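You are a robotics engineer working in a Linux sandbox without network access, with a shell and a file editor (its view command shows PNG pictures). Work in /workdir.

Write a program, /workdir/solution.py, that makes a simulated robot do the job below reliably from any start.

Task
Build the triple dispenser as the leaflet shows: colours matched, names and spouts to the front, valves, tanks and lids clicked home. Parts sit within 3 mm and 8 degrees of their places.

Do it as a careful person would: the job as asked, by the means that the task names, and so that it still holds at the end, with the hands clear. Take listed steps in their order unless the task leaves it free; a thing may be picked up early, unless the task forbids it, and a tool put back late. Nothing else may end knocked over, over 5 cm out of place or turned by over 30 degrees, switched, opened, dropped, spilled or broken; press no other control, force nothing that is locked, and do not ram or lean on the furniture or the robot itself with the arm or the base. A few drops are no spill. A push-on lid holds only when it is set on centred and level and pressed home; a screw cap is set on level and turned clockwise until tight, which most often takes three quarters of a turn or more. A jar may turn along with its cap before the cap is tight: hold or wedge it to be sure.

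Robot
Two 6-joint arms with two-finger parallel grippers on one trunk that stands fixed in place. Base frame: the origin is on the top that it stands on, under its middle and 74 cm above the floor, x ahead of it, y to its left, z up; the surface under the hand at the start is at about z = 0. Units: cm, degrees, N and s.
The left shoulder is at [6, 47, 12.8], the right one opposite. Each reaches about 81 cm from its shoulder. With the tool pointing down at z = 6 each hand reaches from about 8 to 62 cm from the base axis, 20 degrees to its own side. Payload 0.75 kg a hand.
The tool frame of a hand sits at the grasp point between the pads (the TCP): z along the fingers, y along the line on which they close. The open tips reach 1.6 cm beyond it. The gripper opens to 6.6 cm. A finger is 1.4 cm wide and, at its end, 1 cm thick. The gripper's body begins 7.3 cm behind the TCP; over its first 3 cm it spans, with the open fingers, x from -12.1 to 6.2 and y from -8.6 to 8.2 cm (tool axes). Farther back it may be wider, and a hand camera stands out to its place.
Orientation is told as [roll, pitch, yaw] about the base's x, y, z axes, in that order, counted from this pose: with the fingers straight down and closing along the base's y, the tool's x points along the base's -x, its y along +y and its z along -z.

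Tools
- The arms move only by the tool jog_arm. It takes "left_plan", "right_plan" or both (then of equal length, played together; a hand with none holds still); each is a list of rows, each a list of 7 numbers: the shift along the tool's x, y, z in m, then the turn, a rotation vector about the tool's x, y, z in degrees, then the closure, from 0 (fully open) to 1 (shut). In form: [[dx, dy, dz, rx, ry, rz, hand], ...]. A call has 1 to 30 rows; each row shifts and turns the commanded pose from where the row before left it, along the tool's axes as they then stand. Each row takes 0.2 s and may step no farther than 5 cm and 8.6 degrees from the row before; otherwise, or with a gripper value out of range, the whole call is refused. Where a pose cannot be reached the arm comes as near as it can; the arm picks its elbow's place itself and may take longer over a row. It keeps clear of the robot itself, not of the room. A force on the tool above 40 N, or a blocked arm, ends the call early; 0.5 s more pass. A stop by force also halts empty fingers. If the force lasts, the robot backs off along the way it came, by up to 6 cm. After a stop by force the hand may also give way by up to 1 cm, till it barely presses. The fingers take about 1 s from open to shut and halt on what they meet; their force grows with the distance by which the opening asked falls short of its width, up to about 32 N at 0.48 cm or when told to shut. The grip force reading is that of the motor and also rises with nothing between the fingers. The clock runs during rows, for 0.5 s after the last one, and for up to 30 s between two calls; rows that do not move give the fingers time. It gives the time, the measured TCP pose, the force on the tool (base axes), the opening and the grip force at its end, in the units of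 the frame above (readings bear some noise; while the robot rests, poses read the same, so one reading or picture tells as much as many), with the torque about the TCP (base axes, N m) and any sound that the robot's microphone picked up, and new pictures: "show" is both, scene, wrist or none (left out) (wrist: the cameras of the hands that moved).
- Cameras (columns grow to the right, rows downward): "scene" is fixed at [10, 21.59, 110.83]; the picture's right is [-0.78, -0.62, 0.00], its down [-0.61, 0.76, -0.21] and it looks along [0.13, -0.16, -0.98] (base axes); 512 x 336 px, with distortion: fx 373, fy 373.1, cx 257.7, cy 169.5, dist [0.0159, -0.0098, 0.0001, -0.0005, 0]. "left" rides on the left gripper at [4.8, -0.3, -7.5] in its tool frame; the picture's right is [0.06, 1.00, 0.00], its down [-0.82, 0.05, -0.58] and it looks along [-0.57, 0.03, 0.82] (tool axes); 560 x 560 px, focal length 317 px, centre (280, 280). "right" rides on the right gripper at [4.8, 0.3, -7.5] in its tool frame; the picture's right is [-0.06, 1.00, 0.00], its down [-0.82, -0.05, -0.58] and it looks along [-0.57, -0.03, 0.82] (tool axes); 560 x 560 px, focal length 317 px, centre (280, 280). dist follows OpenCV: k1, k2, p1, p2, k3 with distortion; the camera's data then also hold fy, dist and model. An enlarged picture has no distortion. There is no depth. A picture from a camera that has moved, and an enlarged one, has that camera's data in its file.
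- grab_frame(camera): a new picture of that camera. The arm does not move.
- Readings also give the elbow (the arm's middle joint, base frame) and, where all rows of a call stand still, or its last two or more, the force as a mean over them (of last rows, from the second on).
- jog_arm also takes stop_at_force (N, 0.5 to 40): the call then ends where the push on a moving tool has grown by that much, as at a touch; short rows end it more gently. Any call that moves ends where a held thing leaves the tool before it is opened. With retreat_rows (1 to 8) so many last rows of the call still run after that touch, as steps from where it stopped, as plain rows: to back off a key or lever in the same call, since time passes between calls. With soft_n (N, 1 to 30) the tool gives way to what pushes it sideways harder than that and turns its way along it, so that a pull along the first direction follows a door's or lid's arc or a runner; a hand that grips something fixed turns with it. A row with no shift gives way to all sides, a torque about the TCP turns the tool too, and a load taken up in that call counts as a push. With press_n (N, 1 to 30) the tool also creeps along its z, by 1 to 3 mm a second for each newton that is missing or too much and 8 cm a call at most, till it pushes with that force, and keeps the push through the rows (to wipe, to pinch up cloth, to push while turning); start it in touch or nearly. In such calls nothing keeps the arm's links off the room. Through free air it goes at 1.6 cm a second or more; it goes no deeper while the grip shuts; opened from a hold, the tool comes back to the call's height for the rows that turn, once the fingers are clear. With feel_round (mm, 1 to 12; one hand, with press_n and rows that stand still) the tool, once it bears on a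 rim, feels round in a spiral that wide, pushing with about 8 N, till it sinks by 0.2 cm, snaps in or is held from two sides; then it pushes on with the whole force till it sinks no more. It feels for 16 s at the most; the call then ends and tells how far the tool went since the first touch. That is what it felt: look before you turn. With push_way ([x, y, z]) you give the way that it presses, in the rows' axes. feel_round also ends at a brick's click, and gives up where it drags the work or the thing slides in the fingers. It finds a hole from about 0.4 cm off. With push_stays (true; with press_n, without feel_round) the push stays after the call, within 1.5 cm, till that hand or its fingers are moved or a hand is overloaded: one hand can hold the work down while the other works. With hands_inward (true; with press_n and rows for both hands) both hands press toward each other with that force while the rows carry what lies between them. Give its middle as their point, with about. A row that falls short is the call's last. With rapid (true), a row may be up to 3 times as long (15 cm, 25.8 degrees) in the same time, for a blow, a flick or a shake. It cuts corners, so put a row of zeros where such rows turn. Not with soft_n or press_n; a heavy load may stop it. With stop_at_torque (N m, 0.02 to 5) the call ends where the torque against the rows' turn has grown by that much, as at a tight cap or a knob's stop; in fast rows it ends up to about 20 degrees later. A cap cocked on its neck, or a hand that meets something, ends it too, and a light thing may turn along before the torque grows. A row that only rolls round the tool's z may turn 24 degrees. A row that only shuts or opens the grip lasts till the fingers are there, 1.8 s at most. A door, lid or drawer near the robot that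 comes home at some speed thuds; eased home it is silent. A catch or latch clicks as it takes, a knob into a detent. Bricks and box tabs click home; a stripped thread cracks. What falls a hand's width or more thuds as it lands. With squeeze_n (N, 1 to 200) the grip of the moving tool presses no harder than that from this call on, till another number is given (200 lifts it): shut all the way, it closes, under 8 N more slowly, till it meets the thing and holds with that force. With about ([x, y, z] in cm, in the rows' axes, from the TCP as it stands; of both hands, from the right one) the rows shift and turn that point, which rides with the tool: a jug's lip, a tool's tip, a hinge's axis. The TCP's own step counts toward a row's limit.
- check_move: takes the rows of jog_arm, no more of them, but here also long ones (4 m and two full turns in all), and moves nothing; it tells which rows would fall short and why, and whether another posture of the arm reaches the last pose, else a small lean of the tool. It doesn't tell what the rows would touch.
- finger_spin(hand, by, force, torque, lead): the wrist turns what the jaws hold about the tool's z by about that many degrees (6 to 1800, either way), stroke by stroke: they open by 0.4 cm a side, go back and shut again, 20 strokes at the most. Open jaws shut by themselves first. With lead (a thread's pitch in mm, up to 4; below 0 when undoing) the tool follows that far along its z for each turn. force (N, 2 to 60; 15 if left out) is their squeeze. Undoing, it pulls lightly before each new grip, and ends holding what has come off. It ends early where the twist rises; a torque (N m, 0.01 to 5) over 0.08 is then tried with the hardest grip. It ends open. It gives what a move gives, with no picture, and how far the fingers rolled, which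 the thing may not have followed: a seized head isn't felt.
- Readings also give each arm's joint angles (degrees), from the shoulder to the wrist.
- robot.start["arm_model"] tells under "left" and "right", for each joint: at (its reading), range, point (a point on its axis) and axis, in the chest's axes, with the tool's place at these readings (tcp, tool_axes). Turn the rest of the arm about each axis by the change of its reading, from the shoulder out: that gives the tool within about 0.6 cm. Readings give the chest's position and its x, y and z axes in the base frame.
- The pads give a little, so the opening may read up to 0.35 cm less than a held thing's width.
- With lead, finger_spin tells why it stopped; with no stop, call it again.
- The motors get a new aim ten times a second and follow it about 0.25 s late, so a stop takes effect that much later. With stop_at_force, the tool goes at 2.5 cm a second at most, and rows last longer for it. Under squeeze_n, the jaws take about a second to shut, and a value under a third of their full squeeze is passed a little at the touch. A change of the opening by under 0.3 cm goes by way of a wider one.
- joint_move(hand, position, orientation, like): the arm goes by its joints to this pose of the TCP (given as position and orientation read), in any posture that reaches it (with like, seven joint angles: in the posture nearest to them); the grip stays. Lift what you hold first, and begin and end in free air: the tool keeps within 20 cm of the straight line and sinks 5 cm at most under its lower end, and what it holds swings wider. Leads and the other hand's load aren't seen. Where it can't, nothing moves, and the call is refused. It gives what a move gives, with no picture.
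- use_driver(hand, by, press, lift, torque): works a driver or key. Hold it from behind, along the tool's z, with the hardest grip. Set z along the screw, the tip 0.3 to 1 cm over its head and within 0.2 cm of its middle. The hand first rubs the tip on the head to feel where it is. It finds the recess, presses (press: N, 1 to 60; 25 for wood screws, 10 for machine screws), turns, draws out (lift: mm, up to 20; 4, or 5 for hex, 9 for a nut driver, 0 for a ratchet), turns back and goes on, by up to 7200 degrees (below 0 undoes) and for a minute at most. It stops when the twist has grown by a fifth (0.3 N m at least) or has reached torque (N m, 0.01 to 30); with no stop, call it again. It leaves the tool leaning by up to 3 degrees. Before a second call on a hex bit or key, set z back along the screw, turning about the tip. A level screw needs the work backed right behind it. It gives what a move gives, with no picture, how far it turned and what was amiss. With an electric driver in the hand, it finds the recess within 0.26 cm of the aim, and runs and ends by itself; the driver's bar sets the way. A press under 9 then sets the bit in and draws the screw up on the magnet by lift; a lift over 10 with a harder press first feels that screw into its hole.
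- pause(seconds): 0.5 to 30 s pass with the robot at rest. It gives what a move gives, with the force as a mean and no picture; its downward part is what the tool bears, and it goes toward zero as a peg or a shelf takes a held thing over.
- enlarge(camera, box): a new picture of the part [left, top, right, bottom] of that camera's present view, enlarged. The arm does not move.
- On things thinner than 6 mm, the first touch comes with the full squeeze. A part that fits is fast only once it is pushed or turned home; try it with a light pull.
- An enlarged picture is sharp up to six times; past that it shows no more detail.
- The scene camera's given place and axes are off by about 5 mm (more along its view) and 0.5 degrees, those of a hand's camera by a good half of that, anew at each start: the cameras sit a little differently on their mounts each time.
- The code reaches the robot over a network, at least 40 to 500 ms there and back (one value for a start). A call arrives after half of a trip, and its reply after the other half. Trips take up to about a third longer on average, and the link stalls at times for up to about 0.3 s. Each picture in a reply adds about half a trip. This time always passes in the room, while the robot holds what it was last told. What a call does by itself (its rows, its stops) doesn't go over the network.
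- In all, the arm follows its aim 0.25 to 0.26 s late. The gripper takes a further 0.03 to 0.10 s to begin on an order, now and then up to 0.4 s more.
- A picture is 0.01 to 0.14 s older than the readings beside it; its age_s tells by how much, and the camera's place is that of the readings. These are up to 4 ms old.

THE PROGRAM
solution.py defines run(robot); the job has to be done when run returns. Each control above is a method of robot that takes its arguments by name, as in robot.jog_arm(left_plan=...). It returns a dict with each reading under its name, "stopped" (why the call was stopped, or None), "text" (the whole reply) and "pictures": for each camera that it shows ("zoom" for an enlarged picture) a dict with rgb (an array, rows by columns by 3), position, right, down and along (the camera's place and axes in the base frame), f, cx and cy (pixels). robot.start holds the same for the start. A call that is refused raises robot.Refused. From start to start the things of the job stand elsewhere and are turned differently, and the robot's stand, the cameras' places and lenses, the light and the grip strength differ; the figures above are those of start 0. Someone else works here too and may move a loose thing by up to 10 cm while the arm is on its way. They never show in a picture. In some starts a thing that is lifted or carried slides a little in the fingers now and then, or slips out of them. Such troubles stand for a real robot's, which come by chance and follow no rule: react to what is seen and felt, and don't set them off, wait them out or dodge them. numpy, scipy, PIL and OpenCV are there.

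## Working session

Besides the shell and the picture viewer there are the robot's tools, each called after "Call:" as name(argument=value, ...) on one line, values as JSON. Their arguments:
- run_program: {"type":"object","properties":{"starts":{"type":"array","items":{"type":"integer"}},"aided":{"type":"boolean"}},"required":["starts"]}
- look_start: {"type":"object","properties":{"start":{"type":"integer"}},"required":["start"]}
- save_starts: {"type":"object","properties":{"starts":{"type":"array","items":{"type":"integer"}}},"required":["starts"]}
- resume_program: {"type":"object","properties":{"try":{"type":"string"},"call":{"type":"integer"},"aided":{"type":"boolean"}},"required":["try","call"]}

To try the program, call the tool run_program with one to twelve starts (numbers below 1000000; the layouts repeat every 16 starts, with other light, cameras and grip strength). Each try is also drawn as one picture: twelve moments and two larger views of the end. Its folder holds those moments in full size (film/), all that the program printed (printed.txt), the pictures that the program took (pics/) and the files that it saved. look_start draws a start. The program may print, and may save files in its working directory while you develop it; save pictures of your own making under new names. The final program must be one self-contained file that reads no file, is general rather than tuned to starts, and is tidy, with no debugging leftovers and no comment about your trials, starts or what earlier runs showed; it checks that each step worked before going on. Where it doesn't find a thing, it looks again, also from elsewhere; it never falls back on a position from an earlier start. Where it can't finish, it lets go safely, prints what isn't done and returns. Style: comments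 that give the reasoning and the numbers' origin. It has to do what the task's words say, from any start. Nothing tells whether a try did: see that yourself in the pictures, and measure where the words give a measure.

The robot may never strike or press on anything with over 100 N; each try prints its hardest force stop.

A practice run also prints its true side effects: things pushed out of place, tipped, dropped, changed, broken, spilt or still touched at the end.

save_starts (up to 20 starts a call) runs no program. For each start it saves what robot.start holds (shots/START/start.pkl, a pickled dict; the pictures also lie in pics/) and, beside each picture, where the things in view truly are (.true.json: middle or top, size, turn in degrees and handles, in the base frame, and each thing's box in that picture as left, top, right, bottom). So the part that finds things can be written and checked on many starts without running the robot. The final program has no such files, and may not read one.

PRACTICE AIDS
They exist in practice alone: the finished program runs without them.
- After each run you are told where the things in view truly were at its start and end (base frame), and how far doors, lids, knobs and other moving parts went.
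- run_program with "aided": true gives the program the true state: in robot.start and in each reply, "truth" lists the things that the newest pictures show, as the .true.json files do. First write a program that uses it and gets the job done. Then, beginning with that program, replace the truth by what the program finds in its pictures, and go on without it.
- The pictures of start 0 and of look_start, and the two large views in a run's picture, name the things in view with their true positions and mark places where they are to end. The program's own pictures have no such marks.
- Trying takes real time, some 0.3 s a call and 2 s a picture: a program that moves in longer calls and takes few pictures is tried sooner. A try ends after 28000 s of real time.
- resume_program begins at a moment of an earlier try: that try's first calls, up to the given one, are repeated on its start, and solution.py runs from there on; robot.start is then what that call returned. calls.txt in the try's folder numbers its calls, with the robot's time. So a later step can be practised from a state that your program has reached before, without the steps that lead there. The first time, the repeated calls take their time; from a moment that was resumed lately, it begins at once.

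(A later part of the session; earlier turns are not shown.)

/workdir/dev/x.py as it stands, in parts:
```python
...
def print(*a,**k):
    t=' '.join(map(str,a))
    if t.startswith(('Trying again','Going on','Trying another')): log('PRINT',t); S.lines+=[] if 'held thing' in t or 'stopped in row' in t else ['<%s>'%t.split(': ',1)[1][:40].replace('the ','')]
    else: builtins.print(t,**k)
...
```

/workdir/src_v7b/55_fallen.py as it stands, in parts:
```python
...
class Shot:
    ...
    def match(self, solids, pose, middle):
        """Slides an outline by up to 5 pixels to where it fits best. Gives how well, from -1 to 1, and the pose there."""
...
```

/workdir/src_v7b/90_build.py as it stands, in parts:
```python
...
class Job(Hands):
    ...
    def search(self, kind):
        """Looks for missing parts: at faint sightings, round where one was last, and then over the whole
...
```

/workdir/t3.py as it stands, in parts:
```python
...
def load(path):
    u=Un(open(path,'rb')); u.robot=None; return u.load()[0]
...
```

```bash
cd /workdir && cat dev/full.py; cat ps.py; python3 ps.py 064 | tail -90
```

```text
# ---- development logging ----
import time, traceback
np.set_printoptions(precision=2, suppress=True, linewidth=190, floatmode='fixed')
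DETAIL=open('detail.txt','w')
import builtins
def log(*a): builtins.print(*a,file=DETAIL,flush=True)
class S: clock=0; n=0; ctx=None; quiet=0; calls=0; reply={}; truth=[]; note=[]
def bgr(view): return np.clip(view.image[:,:,::-1]*160,0,255).astype(np.uint8).copy()
def overlay(view,fit):
    im=bgr(view)
    for s in fit.solids:
        Q=apply(fit.pose,s.corners)
        if Q[:,2].min()>.3 and s.colour: cv2.polylines(im,[(cv2.convexHull(view.pixels(Q).astype(np.float32))*16).astype(np.int32)],True,(0,0,255),1,cv2.LINE_AA,4)
    for t,ok in zip(fit.targets,fit.on_edge): cv2.circle(im,tuple(int(round(a)) for a in t),1,(0,255,255) if ok else (255,0,255),-1)
    return im
def wrapm(cls,name):
    def deco(f):
        old=getattr(cls,name); setattr(cls,name,lambda self,*a,**k: f(old,self,*a,**k))
    return deco
FITS=[]
@wrapm(Fit,'__init__')
def _(old,self,*a,**k): old(self,*a,**k); FITS.append(self); del FITS[:-40]
def show(tag,f):
    S.n+=1; cv2.imwrite('o%03d.jpg'%S.n,overlay(f.view,f),[1,80]); log('      fit',S.n,tag,'c%d'%S.calls,f.seen,'%.2f'%f.support,f.change,np.sqrt(np.diag(f.cov))[:3])
T0=time.time(); CAP=62
class Proxy:
    def __init__(s,r): s.r=r; s.start=r.start; s.Refused=r.Refused
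    def __getattr__(s,n):
        def call(**k):
            if time.time()-T0>CAP*60: raise TimeoutError('cap')
            r=getattr(s.r,n)(**k); S.calls+=1; S.truth=r.get('truth') or S.truth
            if 'clock' in r: S.clock=r['clock']; S.reply=r
            if r.get('heard'): log('   HEARD',r['heard'],'c%d'%S.calls); S.note.append(r['heard'])
            if n=='jog_arm' and (r['stopped'] or 'out of reach' in r['text']): log('   TEXT c%d'%S.calls,r['stopped'],re.findall('out of reach.*',r['text']))
            return r
        return call
@wrapm(Arm,'approach')
def _(old,self,goal,point,*a):
    S.ctx=goal,point; log('  approach',a,'from',-self.error(goal,point)); old(self,goal,point,*a)
@wrapm(Arm,'lower')
def _(old,self,goal,point,*a):
    S.ctx=goal,point; log('  lower',np.round(a,2),'from',-self.error(goal,point),'drag %.1f'%self.drag); r=old(self,goal,point,*a)
    if not r: log('  blocked')
    return r
@wrapm(Arm,'nudge')
def _(old,self,step):
    old(self,step); F=S.reply.get(self.side+'_mean force') or [0]
    log('    c%d'%(S.calls),-self.error(*S.ctx),'F',np.round(F,1),'step',step[:5])
@wrapm(Arm,'press')
def _(old,self,p,d,most):
    log('  press',most); r=old(self,p,d,most); log('  pressed',r)
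    if 'stuck' in d.__code__.co_freevars: S.note.append('wedge%d'%r)
    return r
@wrapm(Arm,'ease')
def _(old,self,p):
    f=self.force; old(self,p)
    if f!=self.force: log('  eased',f,self.force); S.note.append('ease%.0f>%.0f'%(f,self.force))
@wrapm(Bench,'cross')
def _(old,self,side,goal):
    try: old(self,side,goal)
    except Trouble as e:
        if 'clear way' in str(e):
            log('NOWAY',side,self.arms[side].pose()[:3,3],goal[:3,3],self.held)
            with open('noway_%d.pkl'%S.calls,'wb') as f: Pk(f).dump((self,side,goal))
        raise
@wrapm(Arm,'tap')
def _(old,self,goal,p,d,depths):
    log('  tap'); S.tap=1; S.ctx=goal,p; old(self,goal,p,d,depths); S.tap=0
@wrapm(Arm,'send')
def _(old,self,rows,**k):
    old(self,rows,**k)
    if getattr(S,'tap',0) and len(rows)>4: log('    push c%d'%S.calls,-self.error(*S.ctx)); S.note.append('.')
@wrapm(Hands,'seated')
def _(old,self,eye,part):
    r=old(self,eye,part)
    show('seated %s %.2f'%(part.kind,r),FITS[-1])
    if r>.7 and not (SEATS[part.kind].clicks and r<2): S.lines[-1]+=' seat=%.1f'%r
    return r
@wrapm(View,'coverage')
def _(old,self,*a): r=old(self,*a); log('      coverage %.2f'%r); return r
@wrapm(Bench,'calibrate')
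def _(old,self,*a): r=old(self,*a); show('base %s'%r,FITS[-1]); return r
@wrapm(Hands,'measure')
def _(old,self,eye,part,d):
    try: old(self,eye,part,d)
    finally: show('table',FITS[-1])
@wrapm(Hands,'measure_held')
def _(old,self,eye,*a,**k):
    p=self.held.pose; del FITS[:]; r=old(self,eye,*a,**k); FITS and show('held',FITS[0])
    if len(FITS)>1: show('sought',max(FITS[1:],key=lambda f:f.hits*f.support)); S.note.append('sought')
    log('      held moved',untwist(inv(pinch(self.held.kind))@self.held.pose@inv(p)@pinch(self.held.kind)),'w',eye.arm.opening,r); return r
@wrapm(Hands,'sight')
def _(old,self,eye,*a):
    if not a: S.note.append('try')
    old(self,eye,*a)
@wrapm(Job,'look_round')
def _(old,self):
    old(self); print('base',self.calibration.state[:4],'n',len(self.loose),'least',round(self.loose[-1].evidence),'fronts?',sum(not p.front_known for p in self.loose),'t',S.clock)
    log('white',[e.white for e in self.eyes.values()],'leaflet',[t.pose[:2,3] for t in self.surroundings[1:]])
    for p in self.sightings: log(p,p.pose[:3,3],round(heading(p.pose)),round(p.evidence),p.front_known,p in self.loose)
@wrapm(Hands,'press_top')
def _(old,self,part,d): log(' = press_top',part,'c%d'%S.calls); S.note.append('TOP'+part.kind[0]); return old(self,part,d)
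@wrapm(Hands,'press_below')
def _(old,self,part): log(' = press_below',part,'c%d'%S.calls); S.note.append('PINCH'+part.kind[0]); old(self,part)
@wrapm(Hands,'reach_over')
def _(old,self,*a): r=old(self,*a); log('  over',r[0].side,r[1],r[0].q); return r
@wrapm(Job,'secure')
def _(old,self):
    S.note=[]; u=self.unheard; old(self)
    if S.note: S.lines[-1]+=' | '+' '.join(S.note)+(' OWED' if self.doubts else '')+(' UNHEARD' if u!=self.unheard else ''); log('SECURED',S.lines[-1])
@wrapm(Hands,'shove')
def _(old,self,part,move):
    log('\n== shove',part,part.middle(),move.side,move.tilt,(move.goal-part.pose)[:3,3],'c%d'%S.calls); S.lines.append('SHOVE'); old(self,part,move)
S.lines=[]
def near_truth(part,p):
    c=[t for t in S.truth if part.kind in t['name']]
    t=min(c,key=lambda t:norm(np.subtract(t['centre'],p)),default=None)
    return t and (t['centre'],t.get('tilt'))
SHOTS=[]
@wrapm(Shot,'__init__')
def _(old,self,*a): old(self,*a); SHOTS.append(self)
@wrapm(Bench,'examine')
def _(old,self,part,near):
    del SHOTS[:]; log(' = examine',part,near,'c%d'%S.calls); r=old(self,part,near)
    mid=apply(part.pose,(0,0,part.corners[:,2].max()/2)); tilt=angle_between(part.pose[:3,2],(0,0,1))
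    log('   examined',r,len(SHOTS),'middle',mid,'tilt %.0f'%tilt,'resting',part.resting,'fallen',part.fallen,'front',part.front_known,'truth',near_truth(part,mid))
    S.lines.append('X%.0f%s'%(tilt,'' if part.resting else '^') if r else 'X-')
    ims=[]
    for sh in SHOTS:
        im=bgr(sh.view)
        for s in part.solids:
            Q=apply(inv(sh.camera)@part.pose,s.corners)
            cv2.polylines(im,[(cv2.convexHull(sh.view.pixels(Q).astype(np.float32))*16).astype(np.int32)],True,(0,0,255),1,cv2.LINE_AA,4)
        ims.append(cv2.resize(im,(380,380),interpolation=cv2.INTER_AREA))
    if ims: pickle.dump((part.kind,part.colour,near,near_truth(part,mid),[(cv2.imencode('.jpg',(sh.view.image*100).clip(0,255).astype(np.uint8),[1,97])[1],sh.view.f,sh.view.centre,sh.camera,[((s.corners,s.colour,s.hole,s.pale),p) for s,p in sh.others]) for sh in SHOTS]),open('x%04d.pkl'%S.calls,'wb'))
    if ims: cv2.imwrite('x%04d.jpg'%S.calls,np.hstack(ims),[1,80])
    return r
_fp=find_pose
def find_pose(*a):
    r=_fp(*a); log('      find_pose score %.2f resting %s lead %.1f'%(r[0],r[1],r[3])); return r
@wrapm(Job,'carry')
def _(old,self,part,move,column=None):
    S.note=[]; t0=S.clock; log('\n==',part,part.pose[:2,3],move.side,'tilt',move.tilt,'cost %.1f'%move.cost,'->',column or move.goal[:2,3],'t%.0f c%d'%(S.clock,S.calls),inverse(move.goal@move.grasp,move.side))
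    try: old(self,part,move,column)
    except Trouble as e: log('TROUBLE',e,S.note); S.lines.append('!%s c%d %s'%(part.kind[:3],S.calls,' '.join(n for n in S.note if n not in ('try','sought')))); raise
    n=S.note.count('try')
    line='%s %s%d%s %s'%((part.colour[0]+'.' if part.kind not in PLAIN else '')+part.kind[:3],move.side[0],move.tilt,' x%d'%n if n>1 else '' if column else ' relay',' '.join(n for n in S.note if n not in ('try','sought')))
    S.lines.append(line.strip()); log('DONE',line)
import pickle,sys,types
sys.modules['sol']=types.ModuleType('sol')
for _c in (Job,Ear,Arm,Eye,View,Thing,Solid,Calibration): _c.__module__='sol'; setattr(sys.modules['sol'],_c.__name__,_c)
class Pk(pickle.Pickler):
    def persistent_id(s,o): return 'robot' if isinstance(o,Proxy) else 'img' if isinstance(o,np.ndarray) and o.ndim==3 and o.shape[0]>300 else None
class Un(pickle.Unpickler):
    def persistent_load(s,k): return s.robot if k=='robot' else np.ones((560,560,3),np.float32)
@wrapm(Job,'advance')
def _(old,self,kind):
    if len(self.open_columns(kind))==3:
        with open('state_%s.pkl'%kind,'wb') as f: Pk(f).dump((self,S.calls))
        log('SNAPSHOT',kind,S.calls)
    old(self,kind)
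import builtins
def print(*a,**k):
    t=' '.join(map(str,a))
    if t.startswith(('Trying again','Going on','Trying another')): log('PRINT',t); S.lines+=[] if 'held thing' in t or 'stopped in row' in t else ['<%s>'%t.split(': ',1)[1][:40].replace('the ','')]
    else: builtins.print(t,**k)
def run(robot):
    resumed=robot.start.get('clock')!=0
    if resumed:
        u=Un(open(open('/workdir/resume.txt').read().strip(),'rb')); u.robot=Proxy(robot); job,S.calls=u.load(); job.look_round=lambda:None
    else: job=Job(Proxy(robot))
    try:
        try: job.build()
        except (Trouble, robot.Refused) as trouble: print(f"Giving up: {trouble}.")
        job.finish()
    except Exception as e:
        log(traceback.format_exc()); print('CRASH',repr(e)[:200])
    log('LINES','; '.join(S.lines)); print('; '.join(l for l in S.lines if not re.fullmatch(r'[a-z.]+ [lr]-?\d+( x2| relay)?( snap)?( \| TOP.[ .]*snap \.)?',l))); print('owed',job.clicks_owed(),'cpu %.0f'%time.process_time())
import re,glob,sys,numpy as np,pickle
rows=[]
num=lambda s:np.array([float(x) for x in re.findall(r'-?\d+\.\d+',s)])
for f in sorted(sum((glob.glob('runs/%s_*/detail.txt'%r) for r in sys.argv[1:]),[])):
    L=open(f).read().split('\n')
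    for i,l in enumerate(L):
        if l.startswith(' = press_top') and ('tank' in l or 'lid' in l):
            d=dict(f=f,kind=l.split()[3],col=l.split()[2],pushes=[],heard=[],nudges=[])
            seat=[x for x in L[max(0,i-6):i] if 'seated' in x]
            if seat: d['seat']=num(seat[-1].split('[')[1])
            intap=False
            for m in L[i+1:]:
                if m.startswith((' = ','SECURED','==','PRINT')) or 'seated' in m: break
                if m.startswith('  over'): d['side'],d['tilt'],d['q']=m.split()[1],int(m.split()[2]),num(m.split('[')[1])
                if m.startswith('  tap'): intap=True
                if 'HEARD' in m: d['heard'].append((len(d['pushes']),m.split('HEARD ')[1].rsplit(' c',1)[0],intap))
                if m.startswith('    push'): d['pushes'].append(num(m.split('[')[1]))
                elif intap and m.startswith('    c'): d['nudges'].append((num(m.split('[')[1]),num(m.split('[')[2])))
            s=' '.join(h[1] for h in d['heard'])
            if 'snap' in s and 'q' in d:
                d['pop']='pop' in s; d['n']=[h[0] for h in d['heard'] if 'snap' in h[1]][0]; d['same']=any('snap, pop' in h[1] for h in d['heard']); rows.append(d)
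pickle.dump(rows,open('ps.pkl','wb'))
def by(name,key):
    g={}
    for d in rows:
        try: g.setdefault(key(d),[]).append(d['pop'])
        except Exception: pass
    print(name,' | '.join('%s: %d/%d'%(k,sum(v),len(v)) for k,v in sorted(g.items())))
by('kind',lambda d:d['kind']); by('same',lambda d:d['same'])
by('push',lambda d:(d['kind'],d['n'])); by('side',lambda d:(d['kind'],d['side'])); by('tilt',lambda d:(d['kind'],abs(d['tilt'])))
by('elbow',lambda d:(d['kind'],int(d['q'][2]//15*15))); by('col',lambda d:(d['kind'],d['col']))
by('q6',lambda d:(d['kind'],int(abs(d['q'][5])//30*30)))
by('height',lambda d:(d['kind'],round(d['nudges'][-1][0][2]/.15)*15))
by('lat',lambda d:(d['kind'],int(np.hypot(*d['nudges'][-1][0][:2])/.07)*7))
by('dlat',lambda d:(d['kind'],int(np.hypot(*(d['pushes'][d['n']]-d['nudges'][-1][0])[:2])/.05)*5))
by('Flat',lambda d:(d['kind'],int(np.hypot(*d['nudges'][-1][1][:2])/1)))
by('seatz',lambda d:(d['kind'],round(d['seat'][2]/.1)))
kind lid: 3/36 | tank: 1/36
same False: 0/68 | True: 4/4
push ('lid', 0): 0/2 | ('lid', 1): 0/10 | ('lid', 2): 0/4 | ('lid', 3): 0/8 | ('lid', 4): 2/8 | ('lid', 5): 1/4 | ('tank', 0): 1/11 | ('tank', 1): 0/10 | ('tank', 2): 0/8 | ('tank', 3): 0/5 | ('tank', 4): 0/2
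side ('lid', 'left'): 1/22 | ('lid', 'right'): 2/14 | ('tank', 'left'): 1/35 | ('tank', 'right'): 0/1
tilt ('lid', 0): 1/25 | ('lid', 16): 1/2 | ('lid', 24): 1/8 | ('lid', 32): 0/1 | ('tank', 0): 1/27 | ('tank', 16): 0/8 | ('tank', 32): 0/1
elbow ('lid', 30): 0/1 | ('lid', 45): 2/21 | ('lid', 60): 0/1 | ('lid', 75): 0/10 | ('lid', 90): 1/3 | ('tank', 45): 1/17 | ('tank', 60): 0/5 | ('tank', 75): 0/10 | ('tank', 90): 0/4
col ('lid', 'blue'): 1/12 | ('lid', 'green'): 1/12 | ('lid', 'orange'): 1/12 | ('tank', 'blue'): 0/12 | ('tank', 'green'): 0/12 | ('tank', 'orange'): 1/12
q6 ('lid', 0): 3/36 | ('tank', 0): 1/36
height ('lid', 0): 1/1 | ('lid', 15): 0/2 | ('lid', 30): 1/9 | ('lid', 45): 1/15 | ('lid', 60): 0/9 | ('tank', 15): 0/3 | ('tank', 30): 0/9 | ('tank', 45): 1/19 | ('tank', 60): 0/5
lat ('lid', 0): 1/10 | ('lid', 7): 2/17 | ('lid', 14): 0/8 | ('lid', 28): 0/1 | ('tank', 0): 0/16 | ('tank', 7): 1/13 | ('tank', 14): 0/2 | ('tank', 21): 0/2 | ('tank', 28): 0/1 | ('tank', 35): 0/1 | ('tank', 42): 0/1
dlat ('lid', 0): 0/1 | ('lid', 5): 0/5 | ('lid', 10): 1/3 | ('lid', 15): 0/2 | ('lid', 20): 0/4 | ('lid', 25): 0/7 | ('lid', 30): 1/6 | ('lid', 35): 0/1 | ('lid', 40): 1/5 | ('lid', 55): 0/1 | ('lid', 65): 0/1 | ('tank', 0): 0/1 | ('tank', 5): 0/3 | ('tank', 10): 0/3 | ('tank', 15): 1/4 | ('tank', 20): 0/10 | ('tank', 25): 0/5 | ('tank', 30): 0/4 | ('tank', 35): 0/1 | ('tank', 40): 0/4 | ('tank', 65): 0/1
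Flat ('lid', 0): 0/8 | ('lid', 1): 1/9 | ('lid', 2): 0/5 | ('lid', 3): 0/3 | ('lid', 4): 1/3 | ('lid', 5): 0/3 | ('lid', 6): 1/3 | ('lid', 8): 0/2 | ('tank', 0): 0/15 | ('tank', 1): 1/4 | ('tank', 2): 0/5 | ('tank', 3): 0/5 | ('tank', 4): 0/2 | ('tank', 5): 0/2 | ('tank', 6): 0/3
seatz ('lid', 0): 1/13 | ('lid', 1): 2/23 | ('tank', 0): 1/34 | ('tank', 1): 0/1
```

```bash
cd /workdir && for s in 214 215 216 217 218 219 220 221 222 223 224 225; do echo "--- $s"; grep -h '^LINES' runs/064_start$s/detail.txt | tr ';' '\n' | grep -E 'pop|PINCH|OWED|UNHEARD|<|!' | cut -c1-330; done
```

```text
--- 214
 !pla c124 
 <green plate is not where it was.>
--- 215
--- 216
 !tan c316 
 <blue tank is not where it was.>
 o.tan l0 | TOPt snap, pop . PINCHv snap
--- 217
 b.lid l0 | TOPl . . . . snap, pop, pop . PINCHv snap PINCHt snap, pop PINCHv snap
--- 218
 !val c226 
 <orange valve has slipped.>
 !str c365 
 <strainer is not where it was.>
 o.tan l-32 x4 wedge0 pop snap wedge1 | PINCHv pop snap pop PINCHv snap PINCHv pop snap PINCHv PINCHv pop snap PINCHv PINCHv PINCHv pop snap PINCHv PINCHv pop snap PINCHv pop snap PINCHv OWED
 str l0 | PINCHv pop snap PINCHv pop snap PINCHv pop snap PINCHv PINCHv PINCHv pop snap PINCHv PINCHv PINCHv TOPt . snap .
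 g.lid r-8 | TOPl . . . . snap, pop . PINCHv snap
--- 219
LINES !pla c65 
 sea l-24 pop wedge1 snap
--- 220
 !val c208 
 <left arm ended early: out of reach, >
 str r-40 pop | PINCHv snap
 o.lid r-16 | TOPl . . . . . snap, pop . PINCHv snap
--- 221
 g.lid r-40 pop, pop wedge1 | TOPl . . . . . snap, snap, snap .
--- 222
 !tan c372 
--- 223
 !val c229 
 <there is no room for hand at gre>
--- 224
 !pla c123 
 <blue plate is not where it was.>
 sea l0 pop wedge1 | PINCHv snap
--- 225
 !val c211 
 <orange valve is not where it was.>
```

```bash
cd /workdir && f=runs/064_start218/detail.txt; n=$(grep -n '== orange tank' $f | tail -1 | cut -d: -f1); sed -n "$n,\$p" $f | grep -v ' fit ' | grep -v 'held moved' | head -130 | cut -c1-170
```

```text
== orange tank [46.16  9.16] left tilt -32 cost 2.8 -> orange t721 c444 [-61.93  37.04  58.09   0.55  52.87  -1.03]
  approach (0.6,) from [-0.01  0.06  3.95  0.03  0.06  0.01]
    c449 [ 0.11 -0.07  3.12  0.24  0.04 -0.00] F [ 1.70 -0.70  2.20] step [ 0.12  0.48  0.86 -0.40 -1.14]
    c450 [-0.08 -0.02  2.20 -0.17 -0.07  0.05] F [ 1.90 -1.30  2.00] step [-0.00  0.18  1.34 -0.36 -1.37]
    c451 [ 0.02 -0.07  1.50 -0.18 -0.16  0.27] F [ 1.50 -0.90  2.80] step [-0.00  0.60  0.49 -0.10 -0.85]
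    c452 [-0.02 -0.02  0.46  0.28  0.42 -0.09] F [-0.50  0.90  1.60] step [-0.00  0.58  0.72 -0.17 -0.94]
  lower [0.05 0.60 0.60] from [-0.02 -0.02  0.46  0.28  0.42 -0.09] drag 2.8
    c453 [ 0.02 -0.01  0.07  0.15 -0.19  0.04] F [ 1.70 -1.10  2.20] step [ 0.00  0.16  0.55 -0.19 -0.77]
  approach (1.75,) from [-0.22  0.03  4.06  0.05  0.41  0.24]
    c459 [-0.14  0.09  3.01  0.48  0.23  0.00] F [  5.00 -10.40   1.50] step [ 0.07 -0.04  2.31  0.31 -1.74]
    c460 [ 0.02  0.07  2.26  0.37 -0.21  0.05] F [  5.80 -10.60   1.20] step [-0.00 -0.05  1.38  0.15 -1.61]
    c461 [ 0.05  0.10  1.86  0.28 -0.26  0.12] F [  5.60 -10.40   1.00] step [-0.00  0.01  1.00 -0.09 -1.11]
  lower [0.65 0.37 0.60] from [-0.01  0.08  1.79 -0.02 -0.32  0.14] drag 1.5
    c463 [ 0.06  0.06  1.61  0.00 -0.45  0.17] F [ 5.30 -9.80  1.00] step [-0.00  0.05  0.64 -0.05 -0.78]
    c464 [-0.07  0.05  1.32 -0.00 -0.27 -0.11] F [ 4.70 -9.70  1.20] step [ 0.00  0.06  0.60 -0.12 -0.67]
    c465 [ 0.02 -0.09  0.97 -0.45 -0.50 -0.11] F [ 4.70 -8.90  1.20] step [-0.00  0.08  0.59  0.07 -0.75]
    c466 [ 0.06 -0.11  0.96 -0.81 -0.69 -0.15] F [ 5.10 -8.90  3.40] step [ 0.00  0.09  0.40  0.05 -0.31]
    c467 [ 0.02 -0.07  0.97 -0.74 -0.55  0.19] F [ 0.80 -1.40 -0.40] step [ 0.00  0.09  0.33  0.02 -0.19]
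    c468 [ 0.02 -0.07  0.97 -0.69 -0.63  0.24] F [ 4.30 -8.00  3.00] step [ 0.00  0.09  0.38  0.02 -0.33]
    c469 [ 0.04 -0.09  0.97 -1.06 -0.81  0.20] F [ 4.50 -8.50  6.10] step [-0.00  0.09  0.38  0.01 -0.33]
    c470 [ 0.01 -0.06  0.97 -0.96 -0.76  0.29] F [ 0.20 -0.20  0.40] step [ 0.00 -0.06 -0.50 -0.01  0.56]
  blocked
  press 12
    c471 [-0.06  0.05  0.95 -0.70 -0.63  0.16] F [ 1.00 -2.00  1.40] step [ 0.00  0.21  0.24 -0.00  0.07]
    c472 [-0.08  0.09  0.95 -0.61 -0.59  0.16] F [ 2.60 -4.80  3.50] step [ 0.00  0.21  0.24 -0.00  0.07]
    c473 [-0.08  0.09  0.95 -0.61 -0.59  0.16] F [ 1.00 -1.50  3.00] step [ 0.00  0.21  0.24 -0.00  0.07]
    c474 [-0.08  0.12  0.95 -0.58 -0.66  0.11] F [ 4.00 -7.60  8.10] step [ 0.00  0.21  0.24 -0.00  0.07]
    c475 [-0.07  0.12  0.95 -0.58 -0.67  0.01] F [ 4.80 -9.80 11.00] step [ 0.00  0.21  0.24 -0.00  0.07]
    c476 [-0.06  0.13  0.95 -0.64 -0.79 -0.02] F [ 3.60 -6.10 10.40] step [ 0.00  0.21  0.24 -0.00  0.07]
    c477 [-0.07  0.14  0.96 -0.64 -0.79 -0.12] F [ 3.80 -7.90 12.70] step [ 0.00  0.21  0.24 -0.00  0.07]
    c478 [-0.07  0.17  0.95 -0.62 -0.69 -0.48] F [ 4.50 -9.20 15.40] step [ 0.00  0.21  0.24 -0.00  0.07]
  pressed False
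   HEARD pop c479
  approach (1.75,) from [-0.15 -0.08  4.10 -0.55 -0.19 -0.18]
    c482 [-0.17  0.14  2.59  0.16  0.05 -0.11] F [ 0.90 -2.10  2.30] step [-0.06 -0.04  3.18  0.31 -1.47]
    c483 [-0.30  0.34  1.28  0.55  0.34 -0.23] F [ 1.10 -2.60  1.90] step [-0.00 -0.00  2.42  0.17 -2.10]
  approach (1.75,) from [-0.17 -0.17  4.05  0.08  0.36 -0.03]
    c488 [ 0.11 -0.07  3.73  0.01 -0.46 -0.40] F [  5.60 -10.90   1.60] step [-0.06 -3.22  1.83  0.41 -1.55]
    c489 [ 0.05  0.09  3.03  0.15 -0.49 -0.24] F [  5.90 -11.30   1.40] step [-0.00 -0.13  1.42 -0.07 -1.13]
    c490 [-0.13  0.31  1.94  0.33  0.09  0.12] F [ 4.70 -9.00  0.30] step [-0.00 -0.01  2.13 -0.12 -1.34]
  approach (1.75,) from [-0.09  0.07  4.36 -0.43 -0.39 -0.06]
    c495 [-0.05  0.21  3.01  0.09 -0.27 -0.02] F [ 1.40 -2.70  2.20] step [-0.05 -0.06  2.35  0.10 -1.87]
    c496 [ 0.02  0.10  2.45 -0.10 -0.37 -0.03] F [ 1.00 -2.20  2.10] step [-0.00 -0.01  1.36 -0.08 -1.70]
    c497 [ 0.06  0.09  1.61 -0.12 -0.39 -0.11] F [ 1.20 -2.60  2.20] step [-0.00  0.01  1.36 -0.10 -1.51]
  lower [0.65 0.37 0.60] from [-0.03  0.06  1.56 -0.46 -0.47 -0.08] drag 2.2
    c499 [ 0.11 -0.03  1.44 -0.46 -0.62 -0.07] F [ 0.90 -2.20  2.10] step [-0.00  0.06  0.62 -0.00 -0.75]
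    c500 [ 0.07  0.06  0.85 -0.31 -0.46  0.14] F [ 1.60 -2.70  2.20] step [ 0.00  0.06  0.55 -0.11 -0.46]
    c501 [-0.10  0.03  0.74 -0.41 -0.03  0.18] F [-0.30  0.50  1.30] step [ 0.00  0.05  0.29 -0.14 -0.35]
    c502 [ 0.00 -0.06  0.75 -0.58 -0.41 -0.03] F [ 0.60 -0.60  1.80] step [ 0.00  0.02  0.14  0.10 -0.26]
    c503 [ 0.01 -0.07  0.52 -0.58 -0.41 -0.00] F [ 1.60 -2.50  3.00] step [-0.00  0.02  0.09  0.04 -0.03]
  lower [0.25 0.40] from [ 0.08 -0.19  0.52 -0.58 -0.41 -0.00] drag 2.2
   HEARD snap c504
    c504 [ 0.19 -0.25  0.51 -0.81 -0.63 -0.01] F [ 1.40 -1.50  9.80] step [ 0.00  0.05  0.43  0.00 -0.48]
  blocked
  press 12
    c505 [ 0.16 -0.13  0.23 -0.42 -0.53 -0.07] F [ 2.20 -3.50  2.90] step [ 0.00  0.21  0.24 -0.00  0.06]
  pressed True
  lower [0.25 0.40] from [ 0.16 -0.13  0.23 -0.42 -0.53 -0.07] drag 2.2
DONE o.tan l-32 x4 wedge0 pop snap wedge1
 = press_below orange valve c507
  over left -48 [-77.53  53.40  27.69  50.23  84.91 -73.59]
  approach (0.9,) from [-0.21 -0.06  3.15 -0.40 -0.03  0.08]
    c512 [ 0.07  0.08  2.11  0.09 -0.45 -0.15] F [-0.10 -1.20  2.10] step [-0.02  0.56  0.66  0.90 -0.61]
    c513 [ 0.02  0.21  1.49  0.21 -0.29 -0.21] F [-0.10 -2.90  1.90] step [-0.00  0.44  1.01 -0.12 -0.47]
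    c514 [-0.05  0.40 -0.03  1.36  0.12 -0.08] F [-1.00  3.20  1.20] step [-0.00  0.51  1.16  0.07 -0.76]
  lower [0.10 0.40 0.60] from [-0.05  0.40 -0.03  1.36  0.12 -0.08] drag 2.1
   HEARD pop c515
  press 6
   HEARD snap c516
    c516 [-0.07  0.07 -0.05  0.76 -0.16 -0.53] F [ 2.30 -1.60  1.50] step [-0.00  0.23  0.16 -0.16 -0.04]
  pressed True
   HEARD pop c517
 = press_below orange valve c518
  over left -48 [-77.36  55.03  24.71  50.14  86.28 -72.80]
  approach (0.9,) from [-0.02  0.03  3.14 -0.08 -0.05 -0.14]
    c523 [0.02 0.10 2.46 0.39 0.06 0.05] F [-0.70  1.10  1.80] step [-0.08  0.55  0.39  0.23 -0.53]
    c524 [-0.01 -0.12  1.82 -0.20  0.05 -0.34] F [ 0.40 -2.10  2.20] step [-0.00  0.41  0.69  0.18 -0.91]
    c525 [ 0.01  0.09  0.89 -0.06  0.01 -0.07] F [ 0.70 -2.40  2.20] step [-0.00  0.44  0.93  0.37 -0.71]
  lower [0.10 0.40 0.60] from [ 0.01  0.09  0.89 -0.06  0.01 -0.07] drag 2.2
    c526 [ 0.00  0.13  0.11  0.57  0.17 -0.08] F [-1.70  6.00  1.00] step [ 0.00  0.33  0.12  0.05 -0.36]
   HEARD snap c527
  press 6
  pressed True
 = press_below blue valve c529
  over left -40 [-68.38  12.80  92.28  45.41  63.24 -81.82]
  approach (0.9,) from [ 0.07  0.08  3.23 -0.05 -0.05  0.21]
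    c534 [ 0.11  0.05  2.57 -0.04 -0.06  0.28] F [ 0.60 -1.50  2.50] step [ 0.09  0.70  0.47  0.41 -0.94]
    c535 [-0.01 -0.09  1.85 -0.02  0.39 -0.18] F [-0.40 -1.60  2.50] step [-0.00  0.70  0.58  0.43 -1.06]
    c536 [-0.03 -0.03  0.78 -0.05  0.52  0.04] F [ 0.40 -1.50  2.20] step [-0.00  0.86  0.78  1.11 -1.04]
  lower [0.10 0.40 0.60] from [-0.03 -0.03  0.78 -0.05  0.52  0.04] drag 2.5
    c537 [-0.07  0.01  0.35 -0.11  0.48 -0.17] F [ 0.40 -1.40  2.60] step [-0.00  0.38  0.34  0.60 -0.50]
    c538 [-0.06  0.02  0.17 -0.25  0.37 -0.18] F [ 0.20 -1.80  2.50] step [-0.00  0.33  0.09  0.42 -0.20]
   HEARD pop c539
  press 6
   HEARD snap c540
    c540 [-0.02  0.03  0.04 -0.18  0.25 -0.20] F [-0.20 -0.30  5.40] step [ 0.00  0.20  0.14 -0.07 -0.08]
  pressed True
 = press_below blue valve c542
  over left -40 [-68.54  13.89  91.91  45.35  63.33 -82.72]
  approach (0.9,) from [ 0.03 -0.07  3.15  0.25 -0.09  0.05]
    c547 [ 0.01 -0.02  2.51  0.09 -0.11 -0.22] F [ 0.40 -1.30  2.40] step [ 0.08  0.57  0.76  0.78 -0.97]
    c548 [ 0.02  0.11  1.69  0.21 -0.17  0.02] F [ 0.80 -1.30  2.30] step [-0.00  0.77  0.51  0.70 -0.81]
    c549 [ 0.04  0.04  0.83  0.23 -0.23 -0.00] F [ 0.30 -1.10  2.10] step [-0.00  0.85  0.32  0.57 -0.88]
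  lower [0.10 0.40 0.60] from [ 0.04  0.04  0.83  0.23 -0.23 -0.00] drag 2.4
    c550 [-0.02 -0.09  0.55 -0.19  0.07 -0.08] F [ 0.10 -1.70  2.50] step [-0.00  0.40  0.20  0.28 -0.47]
    c551 [-0.01 -0.01  0.13 -0.24  0.14  0.09] F [ 0.00 -2.20  2.50] step [ 0.00  0.41  0.27  0.51 -0.32]
  press 6
    c553 [ 0.03  0.04 -0.00  0.04  0.01 -0.14] F [-0.80  0.80  6.20] step [ 0.00  0.21  0.14 -0.07 -0.08]
    c554 [ 0.03  0.04 -0.00 -0.03 -0.19 -0.09] F [-0.80 -1.50  7.10] step [ 0.00  0.21  0.14 -0.07 -0.08]
    c555 [ 0.03  0.04 -0.03 -0.03 -0.10 -0.19] F [-0.10 -0.90  8.40] step [ 0.00  0.21  0.14 -0.07 -0.08]
  pressed False
 = press_below green valve c557
  over left -40 [-72.23  30.03  67.24  43.64  72.26 -79.24]
  approach (0.9,) from [ 0.06  0.07  3.23 -0.02 -0.02  0.43]
    c562 [ 0.04  0.03  2.50 -0.06  0.14  0.35] F [ 0.60 -1.50  2.40] step [ 0.09  0.50  0.63  0.23 -1.01]
    c563 [-0.08  0.00  1.71 -0.08  0.28 -0.37] F [ 0.50 -1.70  2.00] step [-0.00  0.53  0.67  0.38 -1.01]
    c564 [-0.03 -0.08  0.89 -0.14  0.15 -0.26] F [ 0.50 -1.70  2.00] step [-0.00  0.76  0.36  0.60 -0.66]
  lower [0.10 0.40 0.60] from [-0.03 -0.08  0.89 -0.14  0.15 -0.26] drag 2.4
    c565 [-0.03  0.10  0.22  0.32  0.20 -0.11] F [0.30 1.30 1.40] step [ 0.00  0.32  0.28  0.32 -0.31]
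    c566 [-0.02  0.05  0.20  0.04  0.22  0.03] F [ 0.20 -0.00  1.90] step [ 0.00  0.14  0.03  0.15 -0.23]
    c567 [-0.01  0.07  0.09  0.04  0.21  0.05] F [-0.40 -0.30  2.20] step [ 0.00  0.11  0.02  0.10 -0.14]
   HEARD pop c568
  press 6
   HEARD snap c569
    c569 [-0.01 -0.01 -0.13  0.04  0.10 -0.03] F [ 0.60 -1.50  2.40] step [ 0.00  0.22  0.15 -0.11 -0.06]
  pressed True
 = press_below green valve c571
  over left -40 [-72.43  29.74  66.82  43.30  72.55 -79.09]
  approach (0.9,) from [-0.13 -0.12  3.17  0.10  0.14 -0.26]
    c576 [ 0.01 -0.02  2.47 -0.17 -0.39 -0.11] F [ 0.10 -1.90  2.50] step [ 0.08  0.53  0.78  0.90 -0.80]
```

```bash
cd /workdir && cat > ev.py <<'P'
import re,glob,sys,pickle
# sequences of (action, kind, column, sounds) from the dev logs
out={}
for f in sorted(glob.glob('runs/0[456]*_start*/detail.txt')):
    seq=[]
    for l in open(f):
        m=re.match(r'== (?:(\w+) )?(plate|valve|seal|tank|strainer|lid) \[.*-> (\w+|\[)',l)
        if m: seq.append(['ins' if m[3]!='[' else 'relay',m[2],m[3],[]]); continue
        m=re.match(r' = press_(top|below) (?:(\w+) )?(valve|seal|tank|strainer|lid)',l)
        if m: seq.append([m[1],m[3],m[2] or (seq[-1][2] if seq else None),[]]); continue
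        if 'HEARD' in l and seq: seq[-1][3]+=re.findall('snap|pop',l)
        if l.startswith(('TROUBLE','PRINT Going')) and seq: seq[-1][3].append('!')
    if seq: out[f.split('/')[1]]=seq
pickle.dump(out,open('ev.pkl','wb'))
n=0;plain=0
for k,seq in out.items():
    # group by insertion
    groups=[]
    for s in seq:
        if s[0] in('ins','relay') or not groups: groups.append([])
        groups[-1].append(s)
    for g in groups:
        t=' | '.join('%s %s.%s %s'%(a,(c or '?')[0],kd[:3],' '.join(s)) for a,kd,c,s in g)
        if 'pop' in t:
            n+=1
            if t.count('pop')==1 and re.search(r'pop \| below .\.val snap$',t) and t.count('below')==1: plain+=1; continue
            print(k[:3],k[9:],t[:260])
print(n,plain,len(out))
P
python3 ev.py
```

```text
040 114 ins g.str  | top g.str snap snap pop | below b.val snap | top b.str snap
040 114 ins b.lid  | top b.lid snap pop | below b.val snap | top g.lid snap | top o.lid snap | top b.lid pop | below b.val snap | top g.lid  | top o.lid  | top b.lid pop | below b.val snap | top g.lid  | top o.lid  | top b.lid pop | below b.val snap | top g.lid  | top
041 124 ins o.tan  | top o.tan snap pop | below o.val snap pop | below o.val snap pop | below o.val snap
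042 124 ins o.tan  | below g.tan snap | below b.tan snap | below o.tan pop snap | below o.val 
042 124 ins g.lid  | top g.lid snap pop | below g.val snap | below g.tan pop | below g.val snap | below b.tan pop snap pop | below b.val snap | below o.tan snap
043 129 ins b.sea pop snap
043 132 ins g.sea pop | below g.val pop | below g.val snap | below b.val pop snap | below b.val  | below o.val snap
049 142 ins g.sea pop snap | top g.sea pop
049 143 ins b.val snap pop !
049 143 ins g.sea pop snap
050 145 ins b.str pop
051 158 ins o.tan pop | top o.tan snap snap
064 217 ins b.lid  | top b.lid snap pop pop | below b.val snap | below b.tan snap pop | below b.val snap
064 218 ins o.tan pop snap | below o.val pop snap pop | below o.val snap | below b.val pop snap | below b.val  | below g.val pop snap | below g.val  | below o.val  | below b.val pop snap | below b.val  | below g.val pop snap | below g.val pop snap | below g.val 
064 218 ins b.str  | below o.val pop snap | below o.val pop snap | below o.val pop snap | below o.val  | below b.val  | below g.val pop snap | below g.val  | below b.val  | below o.val  | top o.tan snap
064 219 ins o.sea pop snap
064 221 ins g.lid pop pop | top g.lid snap snap snap
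102 85 85
```

```bash
cd /workdir && grep -n "STEPS\b" src/*.py | head; grep -n "ear\b\|ear\.\|Ear\b" src/*.py | grep -v "^src/40" | grep -E "\bear\b|Ear" ; cat src/10_geom.py | head -40; cat src/99_run.py; python3 - <<'P'
import pickle,collections
out=pickle.load(open('/workdir/ev.pkl','rb'))
c=collections.Counter()
for k,seq in out.items():
    if k[:3] in('040','042'): continue
    for a,kd,col,s in seq:
        if a in('top','below'): c[a,kd,'snap' in s,'!' in s]+=1
        if a=='ins' and kd in('valve','tank','lid'): c[a,kd,'snap' in s,'!' in s]+=1
for k in sorted(c): print(k,c[k])
P
```

```text
src/70_scene.py:7:STEPS = ("plate", "valve", "seal", "tank", "strainer", "lid")    # the leaflet's steps 2 to 7
src/90_build.py:10:        self.last_kind = STEPS[0]   # of the part last handled
src/90_build.py:319:        for kind in STEPS:
src/90_build.py:336:        undone = [f"{column} {kind}" for kind in STEPS for column in self.open_columns(kind)]
src/50_eye.py:24:        self.arm.ear.hear(reply)
src/70_scene.py:16:        self.calibration, self.ear = Calibration(), Ear()
src/70_scene.py:17:        self.arms = {side: Arm(robot, side, self.calibration, self.ear) for side in SHOULDERS}
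src/80_job.py:167:        seat, snapped = SEATS[part.kind], self.ear.listen()
src/80_job.py:197:        self.ear.column = column
src/80_job.py:230:        self.ear.column = part.column
src/80_job.py:238:        top, snapped = part.corners[:, 2].max(), self.ear.listen()
src/80_job.py:277:        snapped = self.ear.listen()
src/90_build.py:186:        snapped = self.ear.listen()
src/90_build.py:247:        snapped, off = self.ear.listen(), self.inspect(part)
src/90_build.py:267:        sounds = self.ear.sounds
src/90_build.py:274:            popped, self.ear.popped = self.ear.popped, []
"""Builds the triple dispenser in the leaflet's order: name plates, valves, seals, tanks, strainers, lids.

The arms' readings are off by more than the parts' half millimetre of play, so the hand cameras do the
measuring: the dispenser's base shows where a hand truly is, and one picture of base and held part together
gives the aim for each insertion. A part counts as fitted once its catch is heard or it is seen in its place.
Catches that let go again are pressed home anew, and parts that have been moved or dropped are sought afresh.
"""

import collections
import functools
import itertools
import re

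import cv2
import numpy as np
from scipy.linalg import block_diag
from scipy.ndimage import binary_fill_holes, gaussian_filter
from scipy.optimize import lsq_linear
from scipy.spatial import ConvexHull
from scipy.spatial.transform import Rotation

# ---------------------------------------------------------------------------
# Geometry. Lengths are in cm, angles in degrees, poses are 4 x 4 matrices.
# A twist is a small change of pose: three shifts and a rotation vector.
# ---------------------------------------------------------------------------

norm = np.linalg.norm


def rot(vector):
    return cv2.Rodrigues(np.radians(np.asarray(vector, float)))[0]


def rotvec(pose):
    return Rotation.from_matrix(pose[:3, :3]).as_rotvec(degrees=True)


def frame(position=(0, 0, 0), rotation=np.eye(3)):
    pose = np.eye(4)
    pose[:3, :3], pose[:3, 3] = rotation, position


def run(robot):
    job = Job(robot)
    try:
        job.build()
    except Exception as trouble:
        # Whatever has gone wrong, the hands still have to let go safely.
        print(f"Giving up: {trouble}.")
    job.finish()
('below', 'tank', True, False) 1
('below', 'valve', False, False) 13
('below', 'valve', True, False) 105
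('ins', 'lid', False, False) 185
('ins', 'lid', False, True) 5
('ins', 'tank', False, False) 206
('ins', 'tank', False, True) 24
('ins', 'tank', True, False) 1
('ins', 'valve', False, False) 3
('ins', 'valve', False, True) 29
('ins', 'valve', True, False) 211
('ins', 'valve', True, True) 1
('top', 'lid', True, False) 185
('top', 'seal', False, False) 3
('top', 'tank', True, False) 200
```

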